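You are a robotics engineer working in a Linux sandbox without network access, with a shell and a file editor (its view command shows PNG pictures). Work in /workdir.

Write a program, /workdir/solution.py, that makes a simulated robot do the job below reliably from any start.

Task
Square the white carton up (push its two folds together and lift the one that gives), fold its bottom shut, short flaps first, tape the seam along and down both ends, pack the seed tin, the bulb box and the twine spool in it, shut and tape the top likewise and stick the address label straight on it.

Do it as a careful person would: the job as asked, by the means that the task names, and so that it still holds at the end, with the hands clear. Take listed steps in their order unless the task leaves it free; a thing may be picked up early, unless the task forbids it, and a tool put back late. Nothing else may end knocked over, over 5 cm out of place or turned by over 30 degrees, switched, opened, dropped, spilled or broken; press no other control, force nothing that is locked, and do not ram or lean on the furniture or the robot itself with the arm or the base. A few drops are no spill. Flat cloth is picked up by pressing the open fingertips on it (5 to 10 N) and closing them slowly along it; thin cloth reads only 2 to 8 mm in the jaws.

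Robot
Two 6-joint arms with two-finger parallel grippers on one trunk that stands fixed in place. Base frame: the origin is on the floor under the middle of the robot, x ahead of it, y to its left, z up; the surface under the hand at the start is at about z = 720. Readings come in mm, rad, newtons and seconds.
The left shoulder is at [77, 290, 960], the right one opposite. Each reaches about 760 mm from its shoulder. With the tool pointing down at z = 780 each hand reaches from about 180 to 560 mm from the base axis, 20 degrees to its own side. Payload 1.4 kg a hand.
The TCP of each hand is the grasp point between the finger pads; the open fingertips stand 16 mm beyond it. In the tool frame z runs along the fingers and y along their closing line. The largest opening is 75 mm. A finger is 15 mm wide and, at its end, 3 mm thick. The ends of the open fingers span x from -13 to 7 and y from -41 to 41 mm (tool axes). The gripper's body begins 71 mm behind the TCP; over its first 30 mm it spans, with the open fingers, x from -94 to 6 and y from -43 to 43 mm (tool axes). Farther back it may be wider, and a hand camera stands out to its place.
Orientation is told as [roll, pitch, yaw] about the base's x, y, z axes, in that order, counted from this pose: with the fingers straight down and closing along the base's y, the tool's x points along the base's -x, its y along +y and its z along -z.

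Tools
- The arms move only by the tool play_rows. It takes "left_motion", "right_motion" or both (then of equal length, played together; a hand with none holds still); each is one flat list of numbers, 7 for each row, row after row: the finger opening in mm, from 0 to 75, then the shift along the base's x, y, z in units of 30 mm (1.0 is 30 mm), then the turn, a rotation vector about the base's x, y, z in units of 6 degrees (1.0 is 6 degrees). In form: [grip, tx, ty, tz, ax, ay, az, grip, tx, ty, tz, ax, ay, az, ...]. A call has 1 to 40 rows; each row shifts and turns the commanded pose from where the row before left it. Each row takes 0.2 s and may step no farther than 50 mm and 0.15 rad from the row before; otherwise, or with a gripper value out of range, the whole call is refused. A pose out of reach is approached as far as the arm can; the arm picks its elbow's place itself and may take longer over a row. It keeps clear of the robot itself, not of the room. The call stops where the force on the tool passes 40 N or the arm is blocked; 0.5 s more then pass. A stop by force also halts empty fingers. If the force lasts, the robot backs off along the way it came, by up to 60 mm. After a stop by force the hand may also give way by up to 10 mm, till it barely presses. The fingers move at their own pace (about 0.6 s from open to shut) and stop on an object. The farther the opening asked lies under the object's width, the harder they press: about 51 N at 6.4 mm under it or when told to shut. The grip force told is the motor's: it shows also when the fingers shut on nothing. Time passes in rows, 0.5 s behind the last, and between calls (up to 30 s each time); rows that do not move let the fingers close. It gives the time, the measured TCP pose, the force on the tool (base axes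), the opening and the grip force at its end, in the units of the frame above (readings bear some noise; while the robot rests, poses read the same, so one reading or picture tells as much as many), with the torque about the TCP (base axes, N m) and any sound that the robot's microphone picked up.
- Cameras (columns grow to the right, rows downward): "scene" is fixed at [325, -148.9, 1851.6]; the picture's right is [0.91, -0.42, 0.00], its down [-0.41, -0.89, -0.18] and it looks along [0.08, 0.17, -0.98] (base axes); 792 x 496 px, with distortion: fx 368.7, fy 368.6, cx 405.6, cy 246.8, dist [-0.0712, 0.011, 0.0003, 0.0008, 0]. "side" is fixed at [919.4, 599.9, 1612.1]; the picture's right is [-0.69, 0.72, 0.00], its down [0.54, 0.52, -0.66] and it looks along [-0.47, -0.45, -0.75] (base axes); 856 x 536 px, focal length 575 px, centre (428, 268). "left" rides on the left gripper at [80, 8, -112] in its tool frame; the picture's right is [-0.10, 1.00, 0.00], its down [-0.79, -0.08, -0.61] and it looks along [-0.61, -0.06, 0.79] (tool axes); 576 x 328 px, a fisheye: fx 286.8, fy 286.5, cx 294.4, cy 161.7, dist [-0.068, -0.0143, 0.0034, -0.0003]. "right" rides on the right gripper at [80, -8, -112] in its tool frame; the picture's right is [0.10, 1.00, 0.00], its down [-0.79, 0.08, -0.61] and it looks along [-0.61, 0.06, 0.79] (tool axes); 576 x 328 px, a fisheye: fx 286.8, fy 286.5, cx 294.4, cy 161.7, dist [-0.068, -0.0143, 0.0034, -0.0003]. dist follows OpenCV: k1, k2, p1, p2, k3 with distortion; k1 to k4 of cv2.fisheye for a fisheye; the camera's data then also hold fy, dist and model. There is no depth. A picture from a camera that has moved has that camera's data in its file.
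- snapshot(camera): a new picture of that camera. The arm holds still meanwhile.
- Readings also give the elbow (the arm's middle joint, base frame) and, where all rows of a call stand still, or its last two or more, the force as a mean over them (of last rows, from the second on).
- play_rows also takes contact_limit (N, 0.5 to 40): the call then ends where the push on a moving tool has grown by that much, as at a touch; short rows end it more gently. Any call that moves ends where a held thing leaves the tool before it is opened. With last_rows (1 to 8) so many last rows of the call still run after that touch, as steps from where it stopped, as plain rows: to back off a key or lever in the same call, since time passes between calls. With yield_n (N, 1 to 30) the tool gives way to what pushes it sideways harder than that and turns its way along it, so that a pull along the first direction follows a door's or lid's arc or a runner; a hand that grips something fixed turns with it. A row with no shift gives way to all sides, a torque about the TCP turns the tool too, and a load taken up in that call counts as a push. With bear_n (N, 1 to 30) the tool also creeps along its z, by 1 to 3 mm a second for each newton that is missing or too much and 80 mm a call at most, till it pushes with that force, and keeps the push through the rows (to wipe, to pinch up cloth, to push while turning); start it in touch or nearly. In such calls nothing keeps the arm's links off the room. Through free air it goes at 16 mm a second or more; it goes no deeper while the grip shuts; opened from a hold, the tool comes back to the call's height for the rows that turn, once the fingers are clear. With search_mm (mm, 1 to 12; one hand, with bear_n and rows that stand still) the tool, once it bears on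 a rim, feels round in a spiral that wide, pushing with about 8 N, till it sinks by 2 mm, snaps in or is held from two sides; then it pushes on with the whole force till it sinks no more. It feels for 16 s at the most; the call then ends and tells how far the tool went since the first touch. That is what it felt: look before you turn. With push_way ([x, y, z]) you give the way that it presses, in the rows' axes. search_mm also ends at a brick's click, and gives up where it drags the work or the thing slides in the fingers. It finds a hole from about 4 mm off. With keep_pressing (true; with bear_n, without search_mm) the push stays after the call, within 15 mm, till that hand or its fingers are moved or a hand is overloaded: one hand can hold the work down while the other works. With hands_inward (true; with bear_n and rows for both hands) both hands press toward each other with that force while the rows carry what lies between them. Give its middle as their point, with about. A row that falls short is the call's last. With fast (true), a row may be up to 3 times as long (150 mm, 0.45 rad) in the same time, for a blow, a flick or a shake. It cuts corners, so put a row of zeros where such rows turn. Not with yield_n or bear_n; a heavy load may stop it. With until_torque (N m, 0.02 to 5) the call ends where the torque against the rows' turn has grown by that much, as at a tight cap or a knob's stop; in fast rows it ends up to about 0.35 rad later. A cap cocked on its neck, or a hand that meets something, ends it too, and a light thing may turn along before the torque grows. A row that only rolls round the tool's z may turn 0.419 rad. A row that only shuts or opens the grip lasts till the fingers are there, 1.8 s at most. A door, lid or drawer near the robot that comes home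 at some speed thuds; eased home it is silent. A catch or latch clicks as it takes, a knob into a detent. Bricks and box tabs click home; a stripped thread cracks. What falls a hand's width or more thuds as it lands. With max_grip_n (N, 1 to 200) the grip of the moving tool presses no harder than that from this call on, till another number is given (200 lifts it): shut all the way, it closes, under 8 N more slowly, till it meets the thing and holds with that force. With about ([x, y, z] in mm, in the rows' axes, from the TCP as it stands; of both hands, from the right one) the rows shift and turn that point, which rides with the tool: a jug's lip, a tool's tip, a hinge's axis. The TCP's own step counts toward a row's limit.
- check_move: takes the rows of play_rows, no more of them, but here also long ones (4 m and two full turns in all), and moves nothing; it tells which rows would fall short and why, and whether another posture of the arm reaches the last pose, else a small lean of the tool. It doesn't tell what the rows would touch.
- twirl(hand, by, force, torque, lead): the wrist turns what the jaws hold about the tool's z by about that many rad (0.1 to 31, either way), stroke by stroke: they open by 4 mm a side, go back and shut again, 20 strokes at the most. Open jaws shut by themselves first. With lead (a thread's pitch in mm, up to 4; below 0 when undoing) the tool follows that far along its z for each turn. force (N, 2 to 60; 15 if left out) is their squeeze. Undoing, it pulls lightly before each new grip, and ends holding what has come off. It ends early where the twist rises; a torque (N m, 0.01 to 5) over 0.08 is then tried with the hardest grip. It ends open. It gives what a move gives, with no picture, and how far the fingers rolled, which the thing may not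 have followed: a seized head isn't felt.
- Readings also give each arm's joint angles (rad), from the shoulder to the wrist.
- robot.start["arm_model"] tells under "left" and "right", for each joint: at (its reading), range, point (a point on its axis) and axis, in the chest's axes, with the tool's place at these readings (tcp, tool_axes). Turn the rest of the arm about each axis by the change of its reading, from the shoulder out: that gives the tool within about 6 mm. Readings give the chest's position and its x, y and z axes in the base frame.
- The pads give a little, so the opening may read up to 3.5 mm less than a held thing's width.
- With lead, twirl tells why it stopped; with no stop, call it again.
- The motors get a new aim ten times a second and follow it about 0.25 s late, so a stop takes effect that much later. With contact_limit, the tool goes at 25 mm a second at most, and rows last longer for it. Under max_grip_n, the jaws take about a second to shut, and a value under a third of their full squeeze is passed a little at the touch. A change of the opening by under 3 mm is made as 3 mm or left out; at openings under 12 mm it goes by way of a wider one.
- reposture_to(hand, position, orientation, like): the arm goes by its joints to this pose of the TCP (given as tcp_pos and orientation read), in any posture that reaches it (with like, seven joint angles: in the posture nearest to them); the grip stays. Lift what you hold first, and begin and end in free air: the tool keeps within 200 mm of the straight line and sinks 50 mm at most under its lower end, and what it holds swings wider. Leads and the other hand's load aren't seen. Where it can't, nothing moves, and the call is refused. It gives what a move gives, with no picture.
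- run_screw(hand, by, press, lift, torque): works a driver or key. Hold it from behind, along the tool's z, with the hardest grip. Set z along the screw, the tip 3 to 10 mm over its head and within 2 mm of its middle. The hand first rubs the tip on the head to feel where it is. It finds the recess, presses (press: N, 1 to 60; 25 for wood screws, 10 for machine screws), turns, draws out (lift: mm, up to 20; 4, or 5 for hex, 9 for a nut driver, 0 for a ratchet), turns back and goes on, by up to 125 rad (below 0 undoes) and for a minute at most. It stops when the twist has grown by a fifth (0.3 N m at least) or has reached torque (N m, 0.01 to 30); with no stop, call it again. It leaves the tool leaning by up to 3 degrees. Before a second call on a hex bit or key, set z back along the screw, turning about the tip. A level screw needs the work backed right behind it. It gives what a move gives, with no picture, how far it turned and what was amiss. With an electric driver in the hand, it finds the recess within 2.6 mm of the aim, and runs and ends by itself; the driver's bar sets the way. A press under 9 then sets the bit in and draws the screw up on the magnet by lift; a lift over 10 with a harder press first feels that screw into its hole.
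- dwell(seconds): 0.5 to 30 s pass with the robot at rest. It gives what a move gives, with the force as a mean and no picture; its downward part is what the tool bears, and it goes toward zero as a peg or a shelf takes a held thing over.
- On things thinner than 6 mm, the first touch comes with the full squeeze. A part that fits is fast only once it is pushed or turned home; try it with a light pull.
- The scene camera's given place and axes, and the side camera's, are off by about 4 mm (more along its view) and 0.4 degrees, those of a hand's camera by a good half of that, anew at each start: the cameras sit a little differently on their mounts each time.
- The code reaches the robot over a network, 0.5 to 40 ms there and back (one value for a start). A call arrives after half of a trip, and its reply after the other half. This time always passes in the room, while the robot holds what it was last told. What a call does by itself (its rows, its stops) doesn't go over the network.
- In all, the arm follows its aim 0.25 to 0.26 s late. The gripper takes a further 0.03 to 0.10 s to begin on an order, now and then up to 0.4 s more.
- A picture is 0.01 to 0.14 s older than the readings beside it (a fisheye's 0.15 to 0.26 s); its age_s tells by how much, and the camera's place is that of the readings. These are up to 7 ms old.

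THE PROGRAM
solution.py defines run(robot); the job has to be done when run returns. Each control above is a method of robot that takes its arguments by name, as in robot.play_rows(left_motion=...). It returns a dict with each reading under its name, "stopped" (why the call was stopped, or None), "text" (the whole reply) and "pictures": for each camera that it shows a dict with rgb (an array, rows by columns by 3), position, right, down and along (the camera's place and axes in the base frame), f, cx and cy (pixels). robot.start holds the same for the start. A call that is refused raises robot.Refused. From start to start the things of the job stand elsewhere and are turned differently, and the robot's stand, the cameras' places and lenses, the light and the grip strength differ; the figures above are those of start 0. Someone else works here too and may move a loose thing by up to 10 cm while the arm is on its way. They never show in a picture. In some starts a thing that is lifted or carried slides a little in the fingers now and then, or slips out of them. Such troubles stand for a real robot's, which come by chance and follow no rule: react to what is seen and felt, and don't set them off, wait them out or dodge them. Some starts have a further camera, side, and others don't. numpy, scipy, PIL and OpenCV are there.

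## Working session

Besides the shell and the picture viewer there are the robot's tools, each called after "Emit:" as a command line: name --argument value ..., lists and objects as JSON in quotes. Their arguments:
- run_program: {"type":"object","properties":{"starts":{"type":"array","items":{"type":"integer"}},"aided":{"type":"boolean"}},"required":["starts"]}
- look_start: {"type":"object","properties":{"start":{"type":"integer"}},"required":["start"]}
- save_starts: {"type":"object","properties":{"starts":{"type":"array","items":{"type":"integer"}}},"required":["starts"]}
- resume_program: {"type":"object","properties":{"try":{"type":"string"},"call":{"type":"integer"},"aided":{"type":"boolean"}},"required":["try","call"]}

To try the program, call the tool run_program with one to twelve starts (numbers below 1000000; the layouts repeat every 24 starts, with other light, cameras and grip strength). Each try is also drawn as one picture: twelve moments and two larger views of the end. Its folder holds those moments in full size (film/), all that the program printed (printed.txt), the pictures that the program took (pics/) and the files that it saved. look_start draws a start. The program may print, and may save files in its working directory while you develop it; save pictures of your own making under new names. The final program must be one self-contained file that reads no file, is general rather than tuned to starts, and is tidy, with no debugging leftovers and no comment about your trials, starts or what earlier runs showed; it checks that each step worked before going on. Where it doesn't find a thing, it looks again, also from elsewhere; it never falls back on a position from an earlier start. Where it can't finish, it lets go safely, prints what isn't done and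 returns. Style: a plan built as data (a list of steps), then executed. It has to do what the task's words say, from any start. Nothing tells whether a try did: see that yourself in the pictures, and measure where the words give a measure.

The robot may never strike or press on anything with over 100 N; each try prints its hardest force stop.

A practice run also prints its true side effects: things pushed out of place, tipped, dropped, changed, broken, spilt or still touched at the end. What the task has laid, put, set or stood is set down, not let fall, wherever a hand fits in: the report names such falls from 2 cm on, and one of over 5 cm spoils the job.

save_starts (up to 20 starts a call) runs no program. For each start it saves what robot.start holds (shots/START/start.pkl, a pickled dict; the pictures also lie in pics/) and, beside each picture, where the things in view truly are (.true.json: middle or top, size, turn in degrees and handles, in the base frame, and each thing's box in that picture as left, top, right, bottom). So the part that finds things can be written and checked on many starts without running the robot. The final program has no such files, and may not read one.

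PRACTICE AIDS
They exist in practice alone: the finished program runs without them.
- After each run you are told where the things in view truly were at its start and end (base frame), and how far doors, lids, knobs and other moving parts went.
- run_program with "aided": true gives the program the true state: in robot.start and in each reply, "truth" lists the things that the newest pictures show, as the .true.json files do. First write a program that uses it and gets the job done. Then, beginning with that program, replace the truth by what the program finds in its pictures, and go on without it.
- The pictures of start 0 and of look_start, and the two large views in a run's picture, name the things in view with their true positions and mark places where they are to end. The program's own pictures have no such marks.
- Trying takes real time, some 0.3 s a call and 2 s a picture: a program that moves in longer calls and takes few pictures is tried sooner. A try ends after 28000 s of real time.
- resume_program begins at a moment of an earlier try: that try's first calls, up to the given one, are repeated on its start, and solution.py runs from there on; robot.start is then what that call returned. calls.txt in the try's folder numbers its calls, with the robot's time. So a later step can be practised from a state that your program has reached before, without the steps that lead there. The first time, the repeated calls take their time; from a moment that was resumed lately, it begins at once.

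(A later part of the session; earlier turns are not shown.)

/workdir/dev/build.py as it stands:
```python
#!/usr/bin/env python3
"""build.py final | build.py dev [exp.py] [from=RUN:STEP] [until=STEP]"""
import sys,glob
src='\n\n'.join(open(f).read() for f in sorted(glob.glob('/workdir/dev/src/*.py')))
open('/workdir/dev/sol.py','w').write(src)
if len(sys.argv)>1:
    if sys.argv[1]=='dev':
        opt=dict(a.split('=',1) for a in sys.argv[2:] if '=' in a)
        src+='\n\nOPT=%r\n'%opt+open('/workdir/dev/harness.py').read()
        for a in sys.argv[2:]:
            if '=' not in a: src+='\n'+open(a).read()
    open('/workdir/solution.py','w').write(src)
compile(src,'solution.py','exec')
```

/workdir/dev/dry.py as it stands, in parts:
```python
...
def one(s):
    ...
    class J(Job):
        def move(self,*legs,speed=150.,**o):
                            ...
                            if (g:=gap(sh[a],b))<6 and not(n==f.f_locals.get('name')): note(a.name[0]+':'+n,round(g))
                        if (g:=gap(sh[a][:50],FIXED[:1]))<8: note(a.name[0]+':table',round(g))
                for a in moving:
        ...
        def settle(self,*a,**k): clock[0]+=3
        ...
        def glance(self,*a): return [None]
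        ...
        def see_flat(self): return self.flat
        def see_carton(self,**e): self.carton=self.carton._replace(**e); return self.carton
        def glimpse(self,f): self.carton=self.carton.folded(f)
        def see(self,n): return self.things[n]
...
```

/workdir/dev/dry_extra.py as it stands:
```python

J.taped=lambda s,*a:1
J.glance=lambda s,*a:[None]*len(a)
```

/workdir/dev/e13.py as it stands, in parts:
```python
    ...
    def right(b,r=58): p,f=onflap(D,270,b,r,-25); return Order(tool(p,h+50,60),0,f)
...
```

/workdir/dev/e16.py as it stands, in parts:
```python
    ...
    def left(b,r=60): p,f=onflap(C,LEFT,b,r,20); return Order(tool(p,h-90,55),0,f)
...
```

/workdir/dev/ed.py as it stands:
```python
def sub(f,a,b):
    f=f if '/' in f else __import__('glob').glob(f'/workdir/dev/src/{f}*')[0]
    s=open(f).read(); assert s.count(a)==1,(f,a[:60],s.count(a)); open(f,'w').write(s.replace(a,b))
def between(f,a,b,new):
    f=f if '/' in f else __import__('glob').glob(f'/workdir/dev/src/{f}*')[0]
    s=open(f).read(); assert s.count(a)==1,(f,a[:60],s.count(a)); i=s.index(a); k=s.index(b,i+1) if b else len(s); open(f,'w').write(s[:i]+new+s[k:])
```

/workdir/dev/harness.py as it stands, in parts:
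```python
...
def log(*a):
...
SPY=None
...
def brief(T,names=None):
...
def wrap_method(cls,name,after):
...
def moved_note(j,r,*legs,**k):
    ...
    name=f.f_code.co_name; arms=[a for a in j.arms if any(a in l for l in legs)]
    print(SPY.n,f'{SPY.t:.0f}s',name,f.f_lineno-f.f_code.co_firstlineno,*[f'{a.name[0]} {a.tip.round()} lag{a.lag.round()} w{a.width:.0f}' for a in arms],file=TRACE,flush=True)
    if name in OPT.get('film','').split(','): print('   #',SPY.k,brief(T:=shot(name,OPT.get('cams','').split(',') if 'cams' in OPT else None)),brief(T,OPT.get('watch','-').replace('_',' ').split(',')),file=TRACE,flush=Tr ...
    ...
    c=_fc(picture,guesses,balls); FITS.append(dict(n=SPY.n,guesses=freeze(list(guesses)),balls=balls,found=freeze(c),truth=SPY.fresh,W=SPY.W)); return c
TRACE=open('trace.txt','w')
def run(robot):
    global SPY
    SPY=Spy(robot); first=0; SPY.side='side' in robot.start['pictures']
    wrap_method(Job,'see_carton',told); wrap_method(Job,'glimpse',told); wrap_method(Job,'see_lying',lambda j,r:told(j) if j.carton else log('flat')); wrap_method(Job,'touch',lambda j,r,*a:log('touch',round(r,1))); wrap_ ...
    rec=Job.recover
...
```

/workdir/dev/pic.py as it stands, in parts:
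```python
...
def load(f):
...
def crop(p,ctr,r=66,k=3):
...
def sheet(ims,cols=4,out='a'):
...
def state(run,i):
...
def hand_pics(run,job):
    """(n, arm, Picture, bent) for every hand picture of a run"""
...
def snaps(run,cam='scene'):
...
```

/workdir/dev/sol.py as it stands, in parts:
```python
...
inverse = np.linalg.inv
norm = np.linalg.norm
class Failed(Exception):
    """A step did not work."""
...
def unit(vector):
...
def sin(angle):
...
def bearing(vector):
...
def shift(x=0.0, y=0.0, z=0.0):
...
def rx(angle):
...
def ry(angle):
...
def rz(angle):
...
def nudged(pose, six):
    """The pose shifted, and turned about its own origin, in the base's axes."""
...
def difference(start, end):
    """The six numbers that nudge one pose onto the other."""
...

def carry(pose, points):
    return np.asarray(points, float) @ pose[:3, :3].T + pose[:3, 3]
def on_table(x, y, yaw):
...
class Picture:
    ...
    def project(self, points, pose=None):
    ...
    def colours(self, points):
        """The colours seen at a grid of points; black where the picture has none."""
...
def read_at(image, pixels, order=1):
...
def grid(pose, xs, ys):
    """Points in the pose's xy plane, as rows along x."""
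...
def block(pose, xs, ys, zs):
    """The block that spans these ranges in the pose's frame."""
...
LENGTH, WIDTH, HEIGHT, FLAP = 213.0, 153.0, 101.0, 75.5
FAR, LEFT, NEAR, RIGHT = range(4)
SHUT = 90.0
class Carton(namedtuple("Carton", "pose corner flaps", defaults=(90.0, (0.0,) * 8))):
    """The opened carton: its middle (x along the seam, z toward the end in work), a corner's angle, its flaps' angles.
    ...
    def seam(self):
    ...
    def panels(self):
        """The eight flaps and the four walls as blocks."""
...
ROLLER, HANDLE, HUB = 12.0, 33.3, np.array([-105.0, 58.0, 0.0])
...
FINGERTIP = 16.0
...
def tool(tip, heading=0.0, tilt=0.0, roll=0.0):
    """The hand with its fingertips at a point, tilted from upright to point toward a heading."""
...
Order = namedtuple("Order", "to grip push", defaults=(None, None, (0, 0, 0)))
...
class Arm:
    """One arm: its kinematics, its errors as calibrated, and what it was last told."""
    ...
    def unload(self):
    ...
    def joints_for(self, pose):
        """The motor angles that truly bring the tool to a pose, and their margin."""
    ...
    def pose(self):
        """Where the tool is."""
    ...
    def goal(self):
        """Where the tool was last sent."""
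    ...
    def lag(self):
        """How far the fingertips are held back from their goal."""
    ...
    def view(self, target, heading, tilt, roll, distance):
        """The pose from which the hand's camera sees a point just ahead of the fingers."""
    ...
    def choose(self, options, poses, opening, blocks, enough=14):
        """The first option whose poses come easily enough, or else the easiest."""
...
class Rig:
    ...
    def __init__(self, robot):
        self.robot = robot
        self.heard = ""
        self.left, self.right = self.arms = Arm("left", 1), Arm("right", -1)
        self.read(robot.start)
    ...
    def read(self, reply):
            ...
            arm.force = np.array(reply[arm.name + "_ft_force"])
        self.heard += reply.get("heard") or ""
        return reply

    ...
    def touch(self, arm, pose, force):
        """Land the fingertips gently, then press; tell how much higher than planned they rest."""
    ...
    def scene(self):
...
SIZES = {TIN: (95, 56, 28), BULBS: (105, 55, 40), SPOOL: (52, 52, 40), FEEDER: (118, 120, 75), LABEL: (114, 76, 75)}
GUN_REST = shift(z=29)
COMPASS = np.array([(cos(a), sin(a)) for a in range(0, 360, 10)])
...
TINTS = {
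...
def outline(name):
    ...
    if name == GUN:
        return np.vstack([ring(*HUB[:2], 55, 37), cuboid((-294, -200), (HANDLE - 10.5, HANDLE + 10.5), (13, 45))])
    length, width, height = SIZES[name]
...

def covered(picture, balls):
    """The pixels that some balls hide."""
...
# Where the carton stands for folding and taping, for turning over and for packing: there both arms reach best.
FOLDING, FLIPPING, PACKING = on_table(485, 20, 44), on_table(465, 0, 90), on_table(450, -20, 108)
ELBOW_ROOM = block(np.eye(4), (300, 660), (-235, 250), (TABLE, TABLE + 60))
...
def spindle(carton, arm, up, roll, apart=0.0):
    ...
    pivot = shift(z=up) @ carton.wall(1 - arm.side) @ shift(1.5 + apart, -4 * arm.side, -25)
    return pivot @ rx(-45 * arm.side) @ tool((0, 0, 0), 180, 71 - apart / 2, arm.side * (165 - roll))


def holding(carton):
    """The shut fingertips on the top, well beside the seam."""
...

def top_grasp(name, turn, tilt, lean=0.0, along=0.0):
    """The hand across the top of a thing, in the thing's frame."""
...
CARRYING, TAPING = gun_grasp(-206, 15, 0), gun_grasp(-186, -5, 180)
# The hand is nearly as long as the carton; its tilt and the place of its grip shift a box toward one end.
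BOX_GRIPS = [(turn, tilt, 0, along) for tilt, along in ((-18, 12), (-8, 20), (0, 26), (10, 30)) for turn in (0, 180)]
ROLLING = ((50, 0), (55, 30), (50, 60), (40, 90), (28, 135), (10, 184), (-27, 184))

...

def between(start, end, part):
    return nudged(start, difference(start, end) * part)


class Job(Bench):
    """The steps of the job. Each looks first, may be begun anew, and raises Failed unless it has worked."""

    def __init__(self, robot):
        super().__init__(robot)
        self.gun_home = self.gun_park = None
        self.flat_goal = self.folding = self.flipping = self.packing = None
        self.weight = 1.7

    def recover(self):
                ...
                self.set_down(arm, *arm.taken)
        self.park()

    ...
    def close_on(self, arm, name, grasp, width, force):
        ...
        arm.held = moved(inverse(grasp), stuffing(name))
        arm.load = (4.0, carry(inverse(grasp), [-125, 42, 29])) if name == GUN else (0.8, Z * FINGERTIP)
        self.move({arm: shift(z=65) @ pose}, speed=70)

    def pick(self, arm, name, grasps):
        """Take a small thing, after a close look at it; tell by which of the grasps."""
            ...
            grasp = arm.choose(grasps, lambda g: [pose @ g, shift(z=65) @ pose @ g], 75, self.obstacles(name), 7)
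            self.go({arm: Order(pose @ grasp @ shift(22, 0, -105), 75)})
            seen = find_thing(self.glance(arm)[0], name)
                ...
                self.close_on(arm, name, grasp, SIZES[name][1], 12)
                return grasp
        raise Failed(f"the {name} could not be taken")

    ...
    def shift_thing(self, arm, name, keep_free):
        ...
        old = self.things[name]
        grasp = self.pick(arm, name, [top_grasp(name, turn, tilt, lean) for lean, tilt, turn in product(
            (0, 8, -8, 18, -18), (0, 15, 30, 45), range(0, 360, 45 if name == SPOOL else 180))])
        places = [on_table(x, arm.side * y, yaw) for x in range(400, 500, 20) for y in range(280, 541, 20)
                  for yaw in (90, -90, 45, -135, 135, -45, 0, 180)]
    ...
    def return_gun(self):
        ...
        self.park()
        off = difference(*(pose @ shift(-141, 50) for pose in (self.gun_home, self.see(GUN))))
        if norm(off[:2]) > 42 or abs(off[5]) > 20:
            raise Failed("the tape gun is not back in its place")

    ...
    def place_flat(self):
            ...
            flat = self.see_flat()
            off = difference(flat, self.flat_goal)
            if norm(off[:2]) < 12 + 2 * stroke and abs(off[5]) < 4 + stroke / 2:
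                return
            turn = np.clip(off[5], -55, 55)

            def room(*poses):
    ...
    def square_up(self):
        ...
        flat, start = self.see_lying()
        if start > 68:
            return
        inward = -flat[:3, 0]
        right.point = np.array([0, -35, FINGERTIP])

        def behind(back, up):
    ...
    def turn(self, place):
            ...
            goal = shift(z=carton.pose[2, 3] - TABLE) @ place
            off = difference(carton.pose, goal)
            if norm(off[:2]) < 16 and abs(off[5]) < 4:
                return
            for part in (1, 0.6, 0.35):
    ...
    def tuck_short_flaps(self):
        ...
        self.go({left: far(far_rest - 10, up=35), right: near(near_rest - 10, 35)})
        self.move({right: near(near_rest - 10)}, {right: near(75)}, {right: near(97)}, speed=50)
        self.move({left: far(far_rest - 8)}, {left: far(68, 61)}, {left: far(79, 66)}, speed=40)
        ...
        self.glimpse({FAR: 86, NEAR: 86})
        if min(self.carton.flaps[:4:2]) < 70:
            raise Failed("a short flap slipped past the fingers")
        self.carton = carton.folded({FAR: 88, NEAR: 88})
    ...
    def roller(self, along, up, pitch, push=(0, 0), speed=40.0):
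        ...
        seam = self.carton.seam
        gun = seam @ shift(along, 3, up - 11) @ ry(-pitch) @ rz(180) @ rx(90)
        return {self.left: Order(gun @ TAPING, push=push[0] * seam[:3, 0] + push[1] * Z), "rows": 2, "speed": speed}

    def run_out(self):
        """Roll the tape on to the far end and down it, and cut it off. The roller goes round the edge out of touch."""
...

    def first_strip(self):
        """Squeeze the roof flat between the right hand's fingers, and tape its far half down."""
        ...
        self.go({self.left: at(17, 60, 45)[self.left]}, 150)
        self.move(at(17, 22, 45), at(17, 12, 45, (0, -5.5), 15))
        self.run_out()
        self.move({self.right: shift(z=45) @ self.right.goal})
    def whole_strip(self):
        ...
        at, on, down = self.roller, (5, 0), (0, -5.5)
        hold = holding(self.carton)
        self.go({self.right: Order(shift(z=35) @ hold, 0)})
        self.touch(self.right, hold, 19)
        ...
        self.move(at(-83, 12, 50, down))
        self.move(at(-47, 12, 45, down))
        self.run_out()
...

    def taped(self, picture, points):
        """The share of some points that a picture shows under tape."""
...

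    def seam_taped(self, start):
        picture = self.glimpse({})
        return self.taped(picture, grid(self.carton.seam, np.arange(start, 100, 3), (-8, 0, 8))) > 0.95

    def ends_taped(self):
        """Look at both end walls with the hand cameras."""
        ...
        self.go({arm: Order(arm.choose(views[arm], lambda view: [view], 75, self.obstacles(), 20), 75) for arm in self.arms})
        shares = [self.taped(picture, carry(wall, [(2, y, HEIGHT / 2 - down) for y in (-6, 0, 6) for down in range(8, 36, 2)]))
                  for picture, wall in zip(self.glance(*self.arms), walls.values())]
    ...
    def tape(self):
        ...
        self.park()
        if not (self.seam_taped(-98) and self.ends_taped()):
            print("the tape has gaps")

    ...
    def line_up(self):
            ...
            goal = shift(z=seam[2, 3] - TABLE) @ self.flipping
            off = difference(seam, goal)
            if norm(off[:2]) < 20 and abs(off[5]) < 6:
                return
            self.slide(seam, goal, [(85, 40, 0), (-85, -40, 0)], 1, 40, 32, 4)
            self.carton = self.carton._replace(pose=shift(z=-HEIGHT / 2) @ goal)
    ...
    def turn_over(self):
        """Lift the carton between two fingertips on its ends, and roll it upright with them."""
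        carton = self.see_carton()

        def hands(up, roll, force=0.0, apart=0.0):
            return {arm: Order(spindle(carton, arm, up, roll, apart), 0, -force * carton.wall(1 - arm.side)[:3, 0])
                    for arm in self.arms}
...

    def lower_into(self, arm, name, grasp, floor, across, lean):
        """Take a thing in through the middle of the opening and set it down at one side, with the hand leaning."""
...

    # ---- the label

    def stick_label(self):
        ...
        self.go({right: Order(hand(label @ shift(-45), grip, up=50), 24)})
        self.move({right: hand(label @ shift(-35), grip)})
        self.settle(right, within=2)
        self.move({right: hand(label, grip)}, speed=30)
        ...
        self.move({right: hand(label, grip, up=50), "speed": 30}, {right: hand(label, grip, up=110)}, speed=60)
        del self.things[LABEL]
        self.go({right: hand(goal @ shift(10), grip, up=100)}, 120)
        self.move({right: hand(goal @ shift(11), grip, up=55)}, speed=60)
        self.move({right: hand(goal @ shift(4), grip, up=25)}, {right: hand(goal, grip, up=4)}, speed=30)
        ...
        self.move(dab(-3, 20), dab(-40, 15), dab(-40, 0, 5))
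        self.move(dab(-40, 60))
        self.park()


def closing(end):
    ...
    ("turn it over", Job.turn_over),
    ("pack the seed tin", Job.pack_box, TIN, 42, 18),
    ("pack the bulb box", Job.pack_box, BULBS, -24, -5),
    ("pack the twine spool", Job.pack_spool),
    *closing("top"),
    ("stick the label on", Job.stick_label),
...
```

View /workdir/v/a.png

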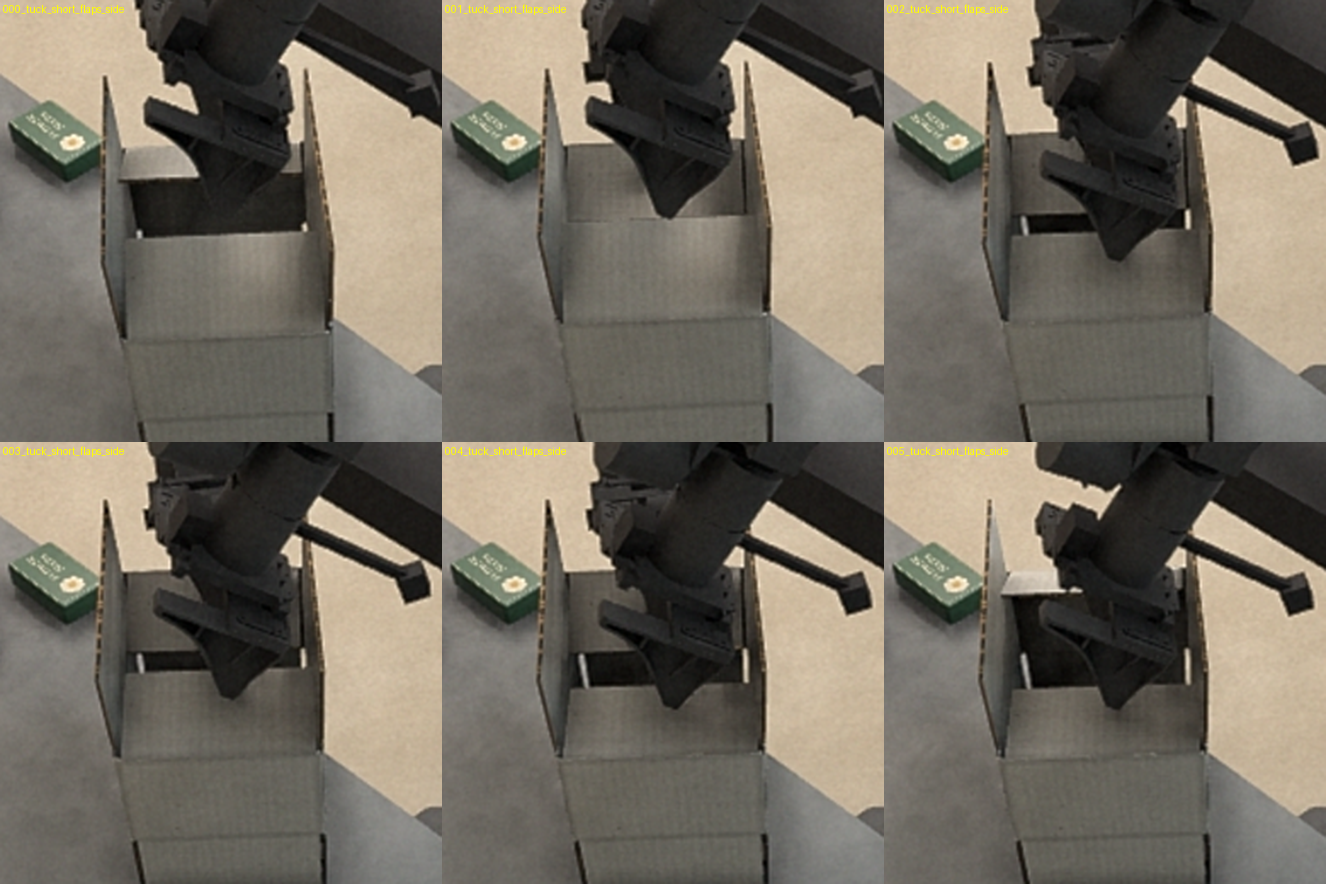

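```bash
cd /workdir && export OMP_NUM_THREADS=1 && cat dev/b6.py dev/b4.py && cd dev && python3 b6.py 083_start3:23 083_start3:13 083_start13:13 083_start9:13 083_start22:13 2>&1 | cut -c1-700
```

```text
from pic import *
import re
for a in sys.argv[1:]:
    run,st=a.split(':'); st=int(st)
    j=state(run,st); n0=pickle.load(open(glob.glob(f'/workdir/runs/{run}/state{st}.pkl')[0],'rb'))['n']
    fits=pickle.load(open(f'/workdir/runs/{run}/fits.pkl','rb')); heard=''; out=[]; on=False
    for l in open(f'/workdir/runs/{run}/trace.txt'):
        if 'heard' in l: heard=''.join(w[0] for w in re.findall('rip|snap',l)).replace('s','S'); continue
        m=re.match(r'(\d+) \S+ (\w+) (\d+) l \[(.*?)\] lag\[(.*?)\]',l)
        if m and n0<int(m[1])<n0+110 and m[2] in('whole_strip','run_out','first_strip','roll_on'):
            c=thaw([f for f in fits if f['n']<int(m[1]) and f['found']][-1]['found'])
            p=carry(inverse(c.seam),np.array(m[4].split(),float))+[0,-3,11]
            if m[2]=='whole_strip': on=True
            if on: out.append(f'{p[0]:.0f},{p[1]:.0f},{p[2]:.0f}{heard}')
        heard=''
    print(a,' '.join(out))
from pic import *
ims=[]
for run,st in (('083_start3',14),('083_start3',24),('083_start9',14),('083_start13',14),('083_start22',14)):
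    j=state(run,st); n=pickle.load(open(f'/workdir/runs/{run}/state{st}.pkl','rb'))['n']
    H=[h for h in hand_pics(run,j) if n-8<h[0]<n]
    for (k,a,p,b,w),side in zip(H,(FAR,NEAR)):
        wall=j.carton.wall(side); u,v=p.project(carry(wall,[0,0,20])).astype(int); r=50
        im,px=crop(p,carry(wall,[0,0,20]),r,2.4)
        for q in px(carry(wall,[(2,y,HEIGHT/2-d) for y in (-24,0,24) for d in (0,10,20,30,40,50,60,100)])): cv2.circle(im,tuple(np.int32(q)),1,(0,0,255),-1)
        im=np.ascontiguousarray(im[::-1,::-1]); cv2.putText(im,f'{run[4:]} {st} {side}',(2,12),0,.42,(255,255,0)); ims.append(im)
sheet(ims[0::2]+ims[1::2],5)
083_start3:23 -137,-1,66 -118,3,-50r -118,7,-13Sr -119,4,10 -81,-5,21 -82,-3,18 -50,-4,19 95,1,17Srrrrr 124,-0,6 123,0,-11 116,1,-14r 116,-1,-58rSr 119,-5,-43S 159,-1,75
083_start3:13 -134,3,60 -115,4,-52 -115,4,-10r -120,1,12 -82,-5,24 -84,-6,22r -56,-4,22r 91,-1,20rrrr 122,-1,16 125,-1,-10 117,1,-14r 117,1,-58 120,0,-44S 161,-4,84
083_start13:13 -139,3,64 -115,7,-50 -114,6,-10r -121,3,16 -84,1,18 -84,-0,14r -55,3,14r 98,2,14rrrr 122,-1,12 118,2,-8 112,3,-8r 111,0,-52r 116,2,-48S 161,-5,88
083_start9:13 -136,-5,68 -113,1,-50 -112,3,-10rr -120,1,14 -79,-2,16 -81,-2,12r -49,-2,12r 98,-2,10rrrr 124,-2,12 122,-2,-8 112,1,-8r 112,-2,-50r 118,2,-54S 162,-8,86
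083_start22:13 -136,4,64 -116,8,-56 -114,2,-4r -119,-0,16 -82,1,14r -83,0,12r -51,2,12r 97,0,10rrrr 124,-1,12 120,1,-10 115,2,-8r 114,1,-56r 120,2,-52S 160,-6,88
```

```bash
cd /workdir/dev && export OMP_NUM_THREADS=1 && cat > c1.py <<'E'
from pic import *
c=Carton(shift(z=HEIGHT/2)@on_table(440,-25,40),90,(0,)*4+(90,)*4)
for s in range(24):
    p=load(glob.glob(f'/workdir/shots/{s}/pics/*scene.png')[0]); out=[]
    for name,(a,b) in {TIN:(44,41),BULBS:(44,-41),SPOOL:(-54,-8)}.items():
        l,w,h=SIZES[name]; P=grid(c.pose@shift(a,b,FLOOR+h),np.linspace(-l/2,l/2,9),np.linspace(-w/2,w/2,9)).reshape(-1,3)
        out.append(int(100*in_sight(P,p.pose[:3,3],c.panels()).mean()))
    print(s,p.pose[:3,3].astype(int),out,end='; ')
ims=[]
for run,st in (('083_start3',17),('083_start3',18),('083_start3',19)):
    j=state(run,st); n=pickle.load(open(f'/workdir/runs/{run}/state{st}.pkl','rb'))['n']; S=snaps(run); p=load(S[min(k for k in S if k>n)])
    P=grid(j.carton.pose@shift(z=FLOOR+35),np.arange(-100,101,4),np.arange(-70,71,4)).reshape(-1,3); P=P[in_sight(P,p.pose[:3,3],j.carton.panels())]
    print('\n',st,len(P)*16,[int(16*read_at(TINTS[n](*balanced(p)),p.project(P),0).sum()) for n in (TIN,BULBS,SPOOL)],end='')
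    ims.append(crop(p,j.carton.pose[:3,3],66,3)[0])
sheet(ims,3)
E
python3 c1.py
```

```text
0 [ 325 -148 1851] [100, 100, 100]; 1 [ 488  -65 1909] [100, 100, 100]; 2 [ 264  -22 1984] [100, 100, 100]; 3 [ 314 -359 1835] [100, 88, 88]; 4 [ 127   15 1837] [66, 100, 100]; 5 [ 366 -223 1899] [100, 100, 100]; 6 [ 308   67 1891] [88, 100, 100]; 7 [ 188  -62 1883] [88, 100, 100]; 8 [ 341 -103 1918] [100, 100, 100]; 9 [ 182  153 1872] [55, 100, 100]; 10 [  72   86 2209] [66, 100, 100]; 11 [ 308 -206 1866] [100, 100, 100]; 12 [-104 -207 2170] [77, 100, 66]; 13 [  90  -88 2270] [88, 100, 100]; 14 [ 211  -20 1873] [88, 100, 100]; 15 [  21 -289 2233] [100, 100, 77]; 16 [ 132  -61 1859] [88, 100, 100]; 17 [ 270  -21 1930] [100, 100, 100]; 18 [ 314   69 1886] [88, 100, 100]; 19 [ 228 -207 1849] [100, 100, 100]; 20 [ 118  -50 1868] [77, 100, 100]; 21 [  -2 -286 2181] [100, 100, 77]; 22 [ 284 -195 1854] [100, 100, 100]; 23 [ 281  -75 1884] [100, 100, 100]; 
 17 22944 [4656, 0, 592]
 18 22944 [4096, 4736, 608]
 19 23616 [3712, 5328, 2864]
```

View /workdir/v/a.png

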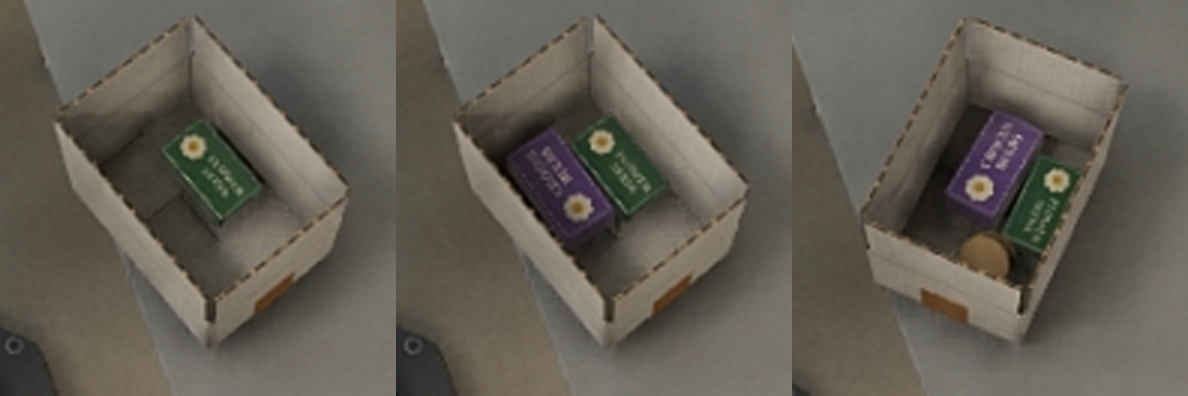

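```bash
cd /workdir/dev && export OMP_NUM_THREADS=1 && cat > e1.py <<'E'
from ed import *
# gun outline
sub('35','cuboid((-294, -200), (HANDLE','cuboid((-294, -171), (HANDLE')
# tuck
sub('55','{right: near(75)}, {right: near(97)}, speed=50)','{right: near(72)}, {right: near(87)}, speed=50)')
sub('55','''        if min(self.carton.flaps[:4:2]) < 70:
''','''        if min(self.carton.flaps[:4:2]) < 70 or abs((inverse(carton.pose) @ self.carton.pose)[0, 3]) > 14:
''')
# holding
between('55','def holding(carton):','def top_grasp','''def holding(carton, turn=48, tilt=75):
    """The shut fingertips on the top, well beside the seam."""
    return carton.seam @ tool((-55, -60, 1), turn, tilt)


''')
# tape
sub('55','        self.weight = 1.7\n','        self.weight = 1.7   # the carton\'s, in N\n        self.rise = 0.0     # how much higher than reckoned the gun\'s roller meets the carton\n')
sub('55','shift(along, 3, up - 11)','shift(along, 3, up + self.rise - 11)')
between('55','    def run_out(self):','    def first_strip','''    def land_roller(self, along, pitch):
        self.move(self.roller(along, 12, pitch, (0, -5.5), 15))
        self.rise = np.clip(self.rise - self.left.lag[2], -6, 14)

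    def run_out(self):
        """Roll the tape on to the far end and down it, and cut it off. The roller goes round the edge out of touch."""
        at, down, back = self.roller, (0, -5.5), (-5, 0)
        self.move(at(57, 12, 45, down), at(101, 12, 25, down))
        self.move(at(101, 14, 25), at(123, 14, 20))
        self.move(at(123, -4, 20))
        self.move(at(117, -4, 20, back, 20))
        self.move(at(117, -55, 20, back))
        self.move(*(at(117, -52, pitch, (-4, 0)) for pitch in (35, 48, 60)))
        self.move(at(157, -45, 60), at(157, 80, 55, speed=100))

''')
sub('55','''        self.move(at(17, 22, 45), at(17, 12, 45, (0, -5.5), 15))
''','''        self.move(at(17, 22, 45))
        self.land_roller(17, 45)
''')
between('55','        hold = holding(self.carton)\n','        self.move(at(-47, 12','''        track = block(self.carton.seam, (-190, 190), (-35, 35), (-70, 250))
        hold = self.right.choose([holding(self.carton, *way) for way in HOLDS], lambda pose: [pose, shift(z=50) @ pose], 0,
                                 [track, *self.around()], 4)
        self.go({self.right: Order(shift(z=35) @ hold, 0)})
        self.touch(self.right, hold, 19)
        self.glimpse({})
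        self.go({self.left: at(-137, 70, 70)[self.left]}, 150)
        self.move(at(-132, -45, 75, speed=100), at(-117, -45, 75, on, 15), at(-117, -6, 75, on))
        self.move(at(-117, min(self.left.lag[2], 14) - 4, 75, on))
        self.move(at(-121, 0, 75), at(-121, 18, 70))
        self.move(at(-88, 18, 50))
        self.land_roller(-88, 50)
''')
sub('55','ROLLING = (','HOLDS = ((48, 75), (48, 65), (40, 70), (48, 55), (32, 70), (40, 55), (24, 65))\nROLLING = (')
sub('20','        self.heard = ""\n','')
sub('20','        self.heard += reply.get("heard") or ""\n','')
# packing
sub('55','on_table(450, -20, 108)','on_table(440, -25, 40)')
sub('55','((-18, 12), (-8, 20), (0, 26), (10, 30))','((8, -26), (12, -18), (4, -34))')
sub('55',"# The hand is nearly as long as the carton; its tilt and the place of its grip shift a box toward one end.","# The hand is nearly as long as the carton; its tilt and the place of its grip bring a box to the far end.")
sub('35','GUN_REST = ','WEIGHTS = {TIN: 1.1, BULBS: 1.5, SPOOL: 0.5, GUN: 4.0}\nGUN_REST = ')
sub('55','arm.load = (4.0, carry(inverse(grasp), [-125, 42, 29])) if name == GUN else (0.8, Z * FINGERTIP)','arm.load = WEIGHTS[name], carry(inverse(grasp), (-125, 42, 29) if name == GUN else (0, 0, 18))')
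between('55','    def lower_into(','    # ---- the label','''    def inside(self, name):
        """Whether a thing shows on the floor of the open carton."""
        picture = self.glimpse({})
        points = grid(self.carton.pose @ shift(z=FLOOR + SIZES[name][2]), range(-100, 101, 4), range(-70, 71, 4)).reshape(-1, 3)
        points = points[in_sight(points, picture.pose[:3, 3], self.carton.panels())]
        mask = ndimage.binary_opening(TINTS[name](*balanced(picture)), np.ones((3, 3)))
        return 16 * read_at(mask, picture.project(points), 0).sum() > 650

    def lower_into(self, arm, grasp, along, across, lean):
        """Take a thing in through the middle of the opening and set it down at one side, with the hand leaning."""
        def hand(up, share=1.0, swing=0.0):
            place = shift(along * (0.6 + 0.4 * share), across * share, FLOOR + up + 28 * abs(sin(lean)))
            pose = self.carton.pose @ place @ rx(lean * share) @ grasp
            return {arm: nudged(pose, np.r_[0, 0, 0, swing * unit(np.cross(pose[:3, 3] - arm.base, Z))])}
        way = [hand(205, 0, 20), hand(110, 0.5, 7), hand(55)]
        self.go(way[0], 170)
        self.settle(arm, within=3)
        self.move(*way[1:], hand(12), speed=60)
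        if arm.lag[2] < -15:
            self.move(*way[::-1], speed=60)
            raise Failed("the hand is stuck in the carton")
        arm.unload()
        self.move(hand(-2), speed=25)
        self.move({arm: Order(grip=arm.width + 13), "rows": 4})
        self.move(*way[::-1], speed=90)
        self.park(arm)

    def pack(self, name, along, across, lean):
        """Pack a box lengthwise with the right hand, or the spool with the left."""
        self.turn(self.packing)
        if not self.inside(name):
            self.see(name)
            arm, grips = (self.left, SPOOL_GRIPS) if name == SPOOL else (self.right, BOX_GRIPS)
            turn, *rest = self.pick(arm, name, grips)
            self.lower_into(arm, top_grasp(name, 15 * (name == SPOOL), *rest), along, across, lean)
            if not self.inside(name):
                raise Failed(f"the {name} does not show in the carton")
        self.weight += WEIGHTS[name]

''')
sub('55','HOLDS = (','SPOOL_GRIPS = [(turn, -22) for turn in range(0, 360, 15)]\nHOLDS = (')
between('55','    ("pack the seed tin"','    *closing("top")','''    ("pack the seed tin", Job.pack, TIN, 44, 41, 16),
    ("pack the bulb box", Job.pack, BULBS, 44, -41, -16),
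    ("pack the twine spool", Job.pack, SPOOL, -54, -7, -8),
''')
between('55','    def pick(self, arm, name, grasps):','            self.go({arm: Order(pose @ grasp @ shift(22','''    def pick(self, arm, name, grips):
        """Take a small thing, after a close look at it; tell by which of the grips."""
        for _ in range(4):
            pose = self.things[name]
            grip = arm.choose(grips, lambda g: [shift(z=z) @ pose @ top_grasp(name, *g) for z in (0, 65)], 75,
                              self.obstacles(name), 7)
            grasp = top_grasp(name, *grip)
''')
sub('55','                return grasp\n','                return grip\n')
between('55','        grasp = self.pick(arm, name, [top_grasp(name, turn, tilt, lean)','        places = [on_table(x, arm.side','''        grips = [grip[::-1] for grip in product((0, 8, -8, 18, -18), (0, 15, 30, 45), range(0, 360, 45 if name == SPOOL else 180))]
        grasp = top_grasp(name, *self.pick(arm, name, grips))
''')
sub('/workdir/dev/harness.py',"lag{a.lag.round()} w{a.width:.0f}'","lag{a.lag.round()} a{norm(difference(a.pose,a.goal)[3:]):.0f} w{a.width:.0f}'")
sub('/workdir/dev/harness.py',"wrap_method(Job,'taped'","wrap_method(Job,'inside',lambda j,r,n:log('inside',r,brief(SPY.fresh,[TIN,BULBS,SPOOL]))); wrap_method(Job,'land_roller',lambda j,*a:log('rise',round(j.rise,1))); wrap_method(Job,'taped'")
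sub('/workdir/dev/dry.py',"sh[a][:50]","sh[a][:62]")
E
python3 e1.py && cat >> dry_extra.py <<'E'
J.inside=lambda s,n:n not in s.things
J.ends_taped=lambda s:True
E
python3 build.py && cat b9.py | head -20; cat > c2.py <<'E'
from pic import *
for run,st in (('083_start3',14),('083_start3',24),('083_start9',14),('083_start13',14),('083_start22',14)):
    j=state(run,st); n=pickle.load(open(f'/workdir/runs/{run}/state{st}.pkl','rb'))['n']
    H=[h for h in hand_pics(run,j) if n-8<h[0]<n]
    for (k,a,p,b,w),side in zip(H,(FAR,NEAR)):
        wall=j.carton.wall(side)
        C=p.colours(grid(wall@ry(90)@shift(z=2),range(-42,-14,2),range(-60,61,10))).astype(float)+8
        r=C[...,0]/C[...,2]
        print(run,st,side,np.round(np.median(r,1),2).tolist(),C[6].mean(0).round(),C[0].mean(0).round())
E
python3 c2.py
```

```text
from pic import *
import re
ims=[]; data=[]
for s in (3,0,9,10,13,22):
    run=f'083_start{s}'; S=snaps(run)
    ns=[(int(l[1:].split()[0]),l) for l in open(f'/workdir/runs/{run}/log.txt') if '] see' in l and 'red tape' in l]
    for n,l in ns[1:2]+ns[-1:]:
        p=load(S[n]); g=find_thing(p,GUN); print(s,n,round(find_thing.last,1),end='; ')
    im,px=crop(p,carry(g,[-150,40,30]),50,3)
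    for q in px(carry(g,outline(GUN))): cv2.circle(im,tuple(np.int32(q)),1,(0,255,255),-1)
    u,v=p.project(carry(g,[-150,40,30])).astype(int)
    for pix,_ in patches(p,GUN): cv2.polylines(im,[cv2.convexHull(np.int32((pix-[u-50,v-50]+.5)*3))],True,(255,255,0))
    ims.append(im)
sheet(ims[:4],4)
083_start3 14 0 [1.42, 1.41, 1.41, 1.42, 2.95, 2.92, 3.07, 3.11, 3.22, 1.38, 1.37, 1.37, 1.35] [88. 53. 28.] [109.  91.  76.]
083_start3 14 2 [1.22, 1.22, 1.22, 1.22, 3.47, 3.42, 3.39, 3.38, 3.53, 1.22, 1.22, 1.22, 1.22] [129.  81.  38.] [176. 162. 144.]
083_start9 14 0 [1.19, 1.19, 1.19, 1.71, 1.87, 1.95, 1.94, 2.08, 1.17, 1.16, 1.15, 1.16, 1.15] [106.  77.  54.] [116. 109.  98.]
083_start9 14 2 [1.24, 1.25, 1.25, 1.25, 3.51, 3.54, 3.51, 3.52, 3.56, 1.25, 1.25, 1.24, 1.24] [123.  75.  35.] [165. 149. 132.]
083_start13 14 0 [1.21, 1.2, 1.2, 1.22, 2.06, 2.04, 2.17, 2.12, 2.11, 1.17, 1.17, 1.17, 1.15] [102.  74.  47.] [118. 113.  98.]
083_start13 14 2 [1.23, 1.24, 1.24, 1.23, 2.78, 3.5, 3.44, 3.56, 3.57, 1.25, 1.25, 1.25, 1.25] [125.  76.  36.] [169. 153. 137.]
083_start22 14 0 [1.02, 1.02, 1.02, 1.02, 1.6, 1.67, 1.75, 1.77, 1.18, 1.0, 0.99, 0.99, 0.99] [85. 66. 48.] [95. 97. 93.]
083_start22 14 2 [1.12, 1.12, 1.12, 1.12, 1.17, 3.18, 3.19, 3.21, 3.21, 2.06, 1.12, 1.13, 1.12] [107.  69.  34.] [147. 140. 132.]
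```

```bash
cd /workdir/dev && export OMP_NUM_THREADS=1 && cat > e1.py <<'E'
from ed import *
sub('40','def covered(picture, balls):','''def taped(picture, face, stretch):
    """The share of a stretch of a face's x axis that is under tape, which is redder than the card beside it."""
    red, _, blue = np.moveaxis(picture.colours(grid(face, stretch, (-7, 0, 7, -55, 55))) + 8.0, 2, 0)
    return (red[:3] / blue[:3] > 1.25 * np.median(red[3:] / blue[3:])).mean()


def covered(picture, balls):''')
between('55','    def taped(self, picture, points):','    def ends_taped','''    def seam_taped(self, start):
        picture = self.glimpse({})
        return taped(picture, self.carton.seam, range(start, 98, 3)) > 0.95

''')
between('55','        shares = [self.taped(picture, carry(wall','        self.park()','''        shares = [taped(picture, wall @ ry(90), range(-40, -16, 2))
                  for picture, wall in zip(self.glance(*self.arms), walls.values())]
''')
sub('55','            print("the tape has gaps")','            raise Failed("the tape has gaps")')
sub('55','self.seam_taped(-98)','self.seam_taped(-96)')
sub('/workdir/dev/harness.py',"; wrap_method(Job,'taped',lambda j,r,*a:log('taped',round(r,2)))","")
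sub('/workdir/dev/harness.py',"TRACE=open(","_tp=taped\ndef taped(*a):\n    r=_tp(*a); log('taped',round(r,2)); return r\nTRACE=open(")
E
python3 e1.py && sed -i 's/^J.taped=.*/J.seam_taped=lambda s,*a:True/' dry_extra.py && python3 build.py && python3 b9.py; cd .. && time python3 dev/dry.py steps=2:26 > v/dry.txt; python3 dev/drysum.py
```

```text
3 509 2.4; 3 610 2.6; 0 313 2.3; 0 340 2.3; 9 239 1.6; 10 309 2.4; 10 340 2.5; 13 221 2.0; 22 225 2.3; 0  [30, 20, 0, -25]  | 3.shifted seed tin [400, -320.0]; 7.square_up apart -4; 15.FAILED turn it over the left hand cannot reach [468. 123. 835.]
1  [30, 20, 28, -25]  | 7.square_up apart -4; 15.FAILED turn it over the left hand cannot reach [459. 151. 835.]
2  [30, 20, 0, -25]  | 2.shifted bulb box [480, -460.0]; 7.square_up apart -4; 15.FAILED turn it over the left hand cannot reach [468. 123. 835.]
3  [30, 20, 0, -25]  | 7.square_up apart -4; 15.FAILED turn it over the left hand cannot reach [468. 123. 835.]
4  [60, 79, 98, -25]  | 3.close_on r:label -4; 3.set_down r:label 6; 3.shifted seed tin [440, -420.0]; 4.shifted twine spool [420, 440.0]; 7.square_up apart -4; 15.FAILED turn it over the left hand cannot reach [427. 218. 835.]
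5  [30, 20, 0, -25]  | 7.square_up apart -4; 15.FAILED turn it over the left hand cannot reach [468. 123. 835.]
6  [70, 93, 112, -25]  | 3.close_on r:label 6; 3.shifted seed tin [420, -520.0]; 4.shifted twine spool [400, 420.0]; 7.square_up apart -4; 15.FAILED turn it over the left hand cannot reach [419. 231. 835.]
7  [30, 20, 14, -25]  | 3.shifted seed tin [440, -520.0]; 7.square_up apart -4; 15.FAILED turn it over the left hand cannot reach [464. 137. 835.]
8  [40, 20, 70, -25]  | 3.close_on r:label 5; 3.shifted seed tin [400, -420.0]; 4.shifted twine spool [400, 380.0]; 7.square_up apart -4; 15.FAILED turn it over the left hand cannot reach [441. 192. 835.]
9  [30, 20, 0, -25]  | 7.square_up apart -4; 15.FAILED turn it over the left hand cannot reach [468. 123. 835.]
10  [80, 122, 125, 2]  | 7.square_up r:feeder -11; 7.square_up apart -5; 7.square_up r:m7 -0.11; 14.slide r:m7 -0.02; 15.turn_over r:feeder -5; 15.FAILED turn it over the left hand cannot reach [411. 243. 835.]
11  [60, 20, 0, -25]  | 3.shifted seed tin [400, -320.0]; 7.square_up apart -4; 15.FAILED turn it over the left hand cannot reach [468. 123. 835.]
12  [30, 20, 42, -25]  | 7.square_up apart -4; 15.FAILED turn it over the left hand cannot reach [453. 165. 835.]
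13  [30, 20, 0, -25]  | 7.square_up apart -4; 15.FAILED turn it over the left hand cannot reach [468. 123. 835.]
14  [60, 20, 98, -25]  | 3.shifted seed tin [400, -380.0]; 4.shifted twine spool [400, 460.0]; 7.square_up apart -4; 15.FAILED turn it over the left hand cannot reach [427. 218. 835.]
15  [40, 20, 70, -25]  | 7.square_up apart -4; 15.FAILED turn it over the left hand cannot reach [441. 192. 835.]
16  [30, 20, 42, -25]  | 7.square_up apart -4; 15.FAILED turn it over the left hand cannot reach [453. 165. 835.]
17  [30, 20, 0, -25]  | 3.shifted seed tin [460, -540.0]; 7.square_up apart -4; 15.FAILED turn it over the left hand cannot reach [468. 123. 835.]
18  [50, 35, 70, -25]  | 7.square_up apart -5; 15.FAILED turn it over the left hand cannot reach [441. 192. 835.]
19  [30, 20, 0, -25]  | 3.shifted seed tin [400, -320.0]; 7.square_up apart -4; 15.FAILED turn it over the left hand cannot reach [468. 123. 835.]
20  [50, 20, 0, -25]  | 3.shifted seed tin [420, -320.0]; 6.slide gap 1; 7.square_up apart -5; 15.FAILED turn it over the left hand cannot reach [468. 123. 835.]
21  [70, 20, 112, -25]  | 3.shifted seed tin [400, -320.0]; 6.slide r:m7 -0.03; 7.square_up apart -4; 15.FAILED turn it over the left hand cannot reach [419. 231. 835.]
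22  [30, 20, 0, -25]  | 7.square_up apart -4; 15.FAILED turn it over the left hand cannot reach [468. 123. 835.]
23  [30, 20, 70, -25]  | 3.shifted seed tin [400, -500.0]; 4.shifted twine spool [400, 380.0]; 7.square_up apart -4; 15.FAILED turn it over the left hand cannot reach [441. 192. 835.]
real	1m41.446s
user	3m18.292s
sys	0m0.135s
```

```bash
cd /workdir && export OMP_NUM_THREADS=1 && sed -i 's/def see_carton(self,\*\*e): self.carton=self.carton._replace(\*\*e)/def see_carton(self): self.carton=self.carton._replace(corner=88 if self.carton.pose[2,2]>.5 else 79)/' dev/dry.py && sed -i 's/7.square_up:\\d+ apart \\d/7.square_up:\\d+ apart -?\\d/' dev/drysum.py && time python3 dev/dry.py steps=13:26 > v/dry.txt; python3 dev/drysum.py; cd dev; cat > c3.py <<'E'
from pic import *
A=Arm('left',1),Arm('right',-1)
for sw in (0,10,18):
  for d in (-9,-6,-3,0,3,6,9):
    c=Carton(shift(60)@rz(sw)@shift(-60)@FLIPPING@rz(d)@shift(z=HEIGHT/2+FLAP))
    print(sw,d,[[round(100*a.joints_for(spindle(c,a,*s))[1]) for s in ((60,0,55),(0,0),*ROLLING,(10,175,45))] for a in A])
E
python3 c3.py
```

```text
0  [30, 20, 0, -25]  | 
1  [30, 20, 28, -25]  | 15.turn_over r:feeder 1
2  [30, 20, 0, -25]  | 
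3  [30, 20, 0, -25]  | 
4  [60, 79, 98, -25]  | 
5  [30, 20, 0, -25]  | 
6  [70, 93, 112, -25]  | 
7  [30, 20, 14, -25]  | 15.turn_over r:feeder 4
8  [40, 20, 70, -25]  | 
9  [30, 20, 0, -25]  | 
10  [80, 122, 125, 2]  | 14.slide r:m7 -0.02; 15.turn_over r:feeder -3; 24.stick_label r:body 3
11  [60, 20, 0, -25]  | 18.pick l:m7 -0.02
12  [30, 20, 42, -25]  | 
13  [30, 20, 0, -25]  | 
14  [60, 20, 98, -25]  | 18.close_on l:m4 0.01
15  [40, 20, 70, -25]  | 
16  [30, 20, 42, -25]  | 
17  [30, 20, 0, -25]  | 
18  [50, 35, 70, -25]  | 15.turn_over r:feeder -1
19  [30, 20, 0, -25]  | 
20  [50, 20, 0, -25]  | 
21  [70, 20, 112, -25]  | 23.touch r:label 3; 23.whole_strip r:label 2
22  [30, 20, 0, -25]  | 
23  [30, 20, 70, -25]  | 
0 -9 [[63, 21, 21, 22, 22, 23, 24, -8, -8, 22], [58, 44, 44, 45, 47, 49, 54, 31, 16, 39]]
0 -6 [[66, 24, 24, 24, 25, 26, 27, 9, 9, 30], [65, 39, 39, 40, 41, 44, 47, 42, 28, 44]]
0 -3 [[70, 27, 27, 27, 28, 30, 31, 22, 22, 37], [74, 35, 35, 35, 37, 39, 42, 43, 42, 50]]
0 0 [[74, 30, 30, 31, 32, 34, 36, 34, 34, 44], [74, 30, 30, 31, 32, 34, 36, 34, 34, 44]]
0 3 [[74, 35, 35, 35, 37, 39, 42, 43, 42, 50], [70, 27, 27, 27, 28, 30, 31, 22, 22, 37]]
0 6 [[65, 39, 39, 40, 41, 44, 47, 42, 28, 44], [66, 24, 24, 24, 25, 26, 27, 9, 9, 30]]
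0 9 [[58, 44, 44, 45, 47, 49, 54, 31, 16, 39], [63, 21, 21, 22, 22, 23, 24, -8, -8, 22]]
10 -9 [[62, 21, 21, 22, 22, 23, 24, -9, -9, 22], [64, 43, 43, 43, 45, 47, 51, 50, 38, 60]]
10 -6 [[65, 23, 23, 24, 25, 26, 27, 8, 8, 30], [69, 38, 38, 39, 40, 42, 45, 47, 47, 54]]
10 -3 [[68, 26, 26, 27, 28, 29, 31, 22, 22, 38], [75, 34, 34, 34, 35, 37, 40, 39, 39, 48]]
10 0 [[60, 30, 30, 30, 32, 34, 36, 34, 34, 34], [73, 30, 30, 30, 31, 33, 34, 30, 30, 41]]
10 3 [[52, 34, 34, 34, 36, 38, 42, 38, 21, 28], [70, 26, 26, 27, 27, 29, 30, 18, 18, 34]]
10 6 [[44, 38, 38, 39, 41, 43, 45, 23, 6, 23], [66, 23, 23, 24, 24, 25, 26, 3, 3, 27]]
10 9 [[37, 33, 43, 44, 46, 49, 38, 10, -7, 18], [63, 21, 21, 21, 22, 22, 23, -14, -14, 19]]
18 -9 [[60, 20, 20, 21, 21, 22, 22, -18, -18, 18], [65, 41, 41, 41, 43, 45, 48, 50, 50, 56]]
18 -6 [[62, 22, 22, 22, 23, 24, 26, 1, 1, 27], [71, 36, 36, 37, 38, 40, 42, 43, 43, 50]]
18 -3 [[54, 24, 24, 25, 26, 28, 30, 17, 17, 25], [76, 32, 32, 32, 34, 35, 37, 35, 35, 44]]
18 0 [[46, 27, 27, 28, 30, 32, 34, 30, 26, 18], [72, 28, 28, 29, 30, 31, 32, 24, 24, 38]]
18 3 [[38, 31, 31, 32, 34, 36, 34, 24, 6, 12], [68, 25, 25, 25, 26, 27, 28, 12, 12, 31]]
18 6 [[30, 35, 35, 36, 38, 41, 28, 8, -13, 6], [65, 22, 22, 23, 23, 24, 24, -4, -4, 23]]
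18 9 [[22, 23, 40, 41, 40, 34, 21, -8, -30, 1], [62, 20, 20, 21, 21, 21, 22, -23, -23, 16]]
real	2m46.989s
user	5m29.650s
sys	0m0.162s
```

```bash
cd /workdir/dev && export OMP_NUM_THREADS=1 && cat > e1.py <<'E'
from ed import *
sub('55','''    return pivot @ rx(-45 * arm.side)''','''    pivot = pivot @ rz((90 * arm.side - bearing(pivot[:, 0])) / 2)
    return pivot @ rx(-45 * arm.side)''')
sub('55','''        if start > 68:
            return
''','''        if start > 68:
            return
        if not start and not close(flat, self.flat_goal, 30, 9):
            flat = self.place_flat()
''')
sub('55','''            off = difference(flat, self.flat_goal)
            if norm(off[:2]) < 12 + 2 * stroke and abs(off[5]) < 4 + stroke / 2:
                return
            turn = np.clip(off[5], -55, 55)
''','''            if close(flat, self.flat_goal, 12 + 2 * stroke, 4 + stroke / 2):
                return flat
            turn = np.clip(difference(flat, self.flat_goal)[5], -55, 55)
''')
sub('55','''            off = difference(carton.pose, goal)
            if norm(off[:2]) < 16 and abs(off[5]) < 4:
''','''            if close(carton.pose, goal, 16, 4):
''')
sub('55','''            off = difference(seam, goal)
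            if norm(off[:2]) < 20 and abs(off[5]) < 6:
                return
''','''            if close(seam, goal, 20, 6):
                return self.carton
''')
sub('55','''        off = difference(*(pose @ shift(-141, 50) for pose in (self.gun_home, self.see(GUN))))
        if norm(off[:2]) > 42 or abs(off[5]) > 20:
''','''        if not close(self.gun_home @ shift(-141, 50), self.see(GUN) @ shift(-141, 50), 42, 20):
''')
sub('55','''def between(start, end, part):
    return nudged(start, difference(start, end) * part)


''','')
sub('00','def carry(pose, points):','''def between(start, end, part):
    return nudged(start, difference(start, end) * part)


def close(pose, other, distance, turn):
    """Whether two poses agree, as seen from above."""
    off = difference(pose, other)
    return norm(off[:2]) < distance and abs(off[5]) < turn


def carry(pose, points):''')
sub('55','''roll it upright with them."""
        carton = self.see_carton()
''','''roll it upright with them."""
        if self.see_carton().flaps[LEFT] != SHUT:
            return
        carton = self.line_up()
''')
sub('55','''        self.park()
        self.see_carton()

    def inside''','''        self.park()
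        if taped(self.scene(), carton.seam, range(-60, 60, 3)) > 0.5:
            self.carton = carton
            raise Failed("the carton did not turn")
        self.see_carton()

    def inside''')
sub('55','''        self.move(dab(-40, 60))
''','''        self.move(dab(-40, 60))
        self.go({left: Order(left.view(goal[:3, 3], -55, 10, 0, 240), 75)})
        self.glance(left)
''')
sub('55','''        self.move({right: hand(label @ shift(-35), grip)})
''','''        self.glance(right)
        self.move({right: hand(label @ shift(-35), grip)})
''')
sub('55','''        del self.things[LABEL]
''','''        del self.things[LABEL]
        self.glance(right)
''')
E
python3 e1.py && cd .. && python3 dev/build.py dev retry=3 film=stick_label watch=address_label
```

```text
(no output)
```

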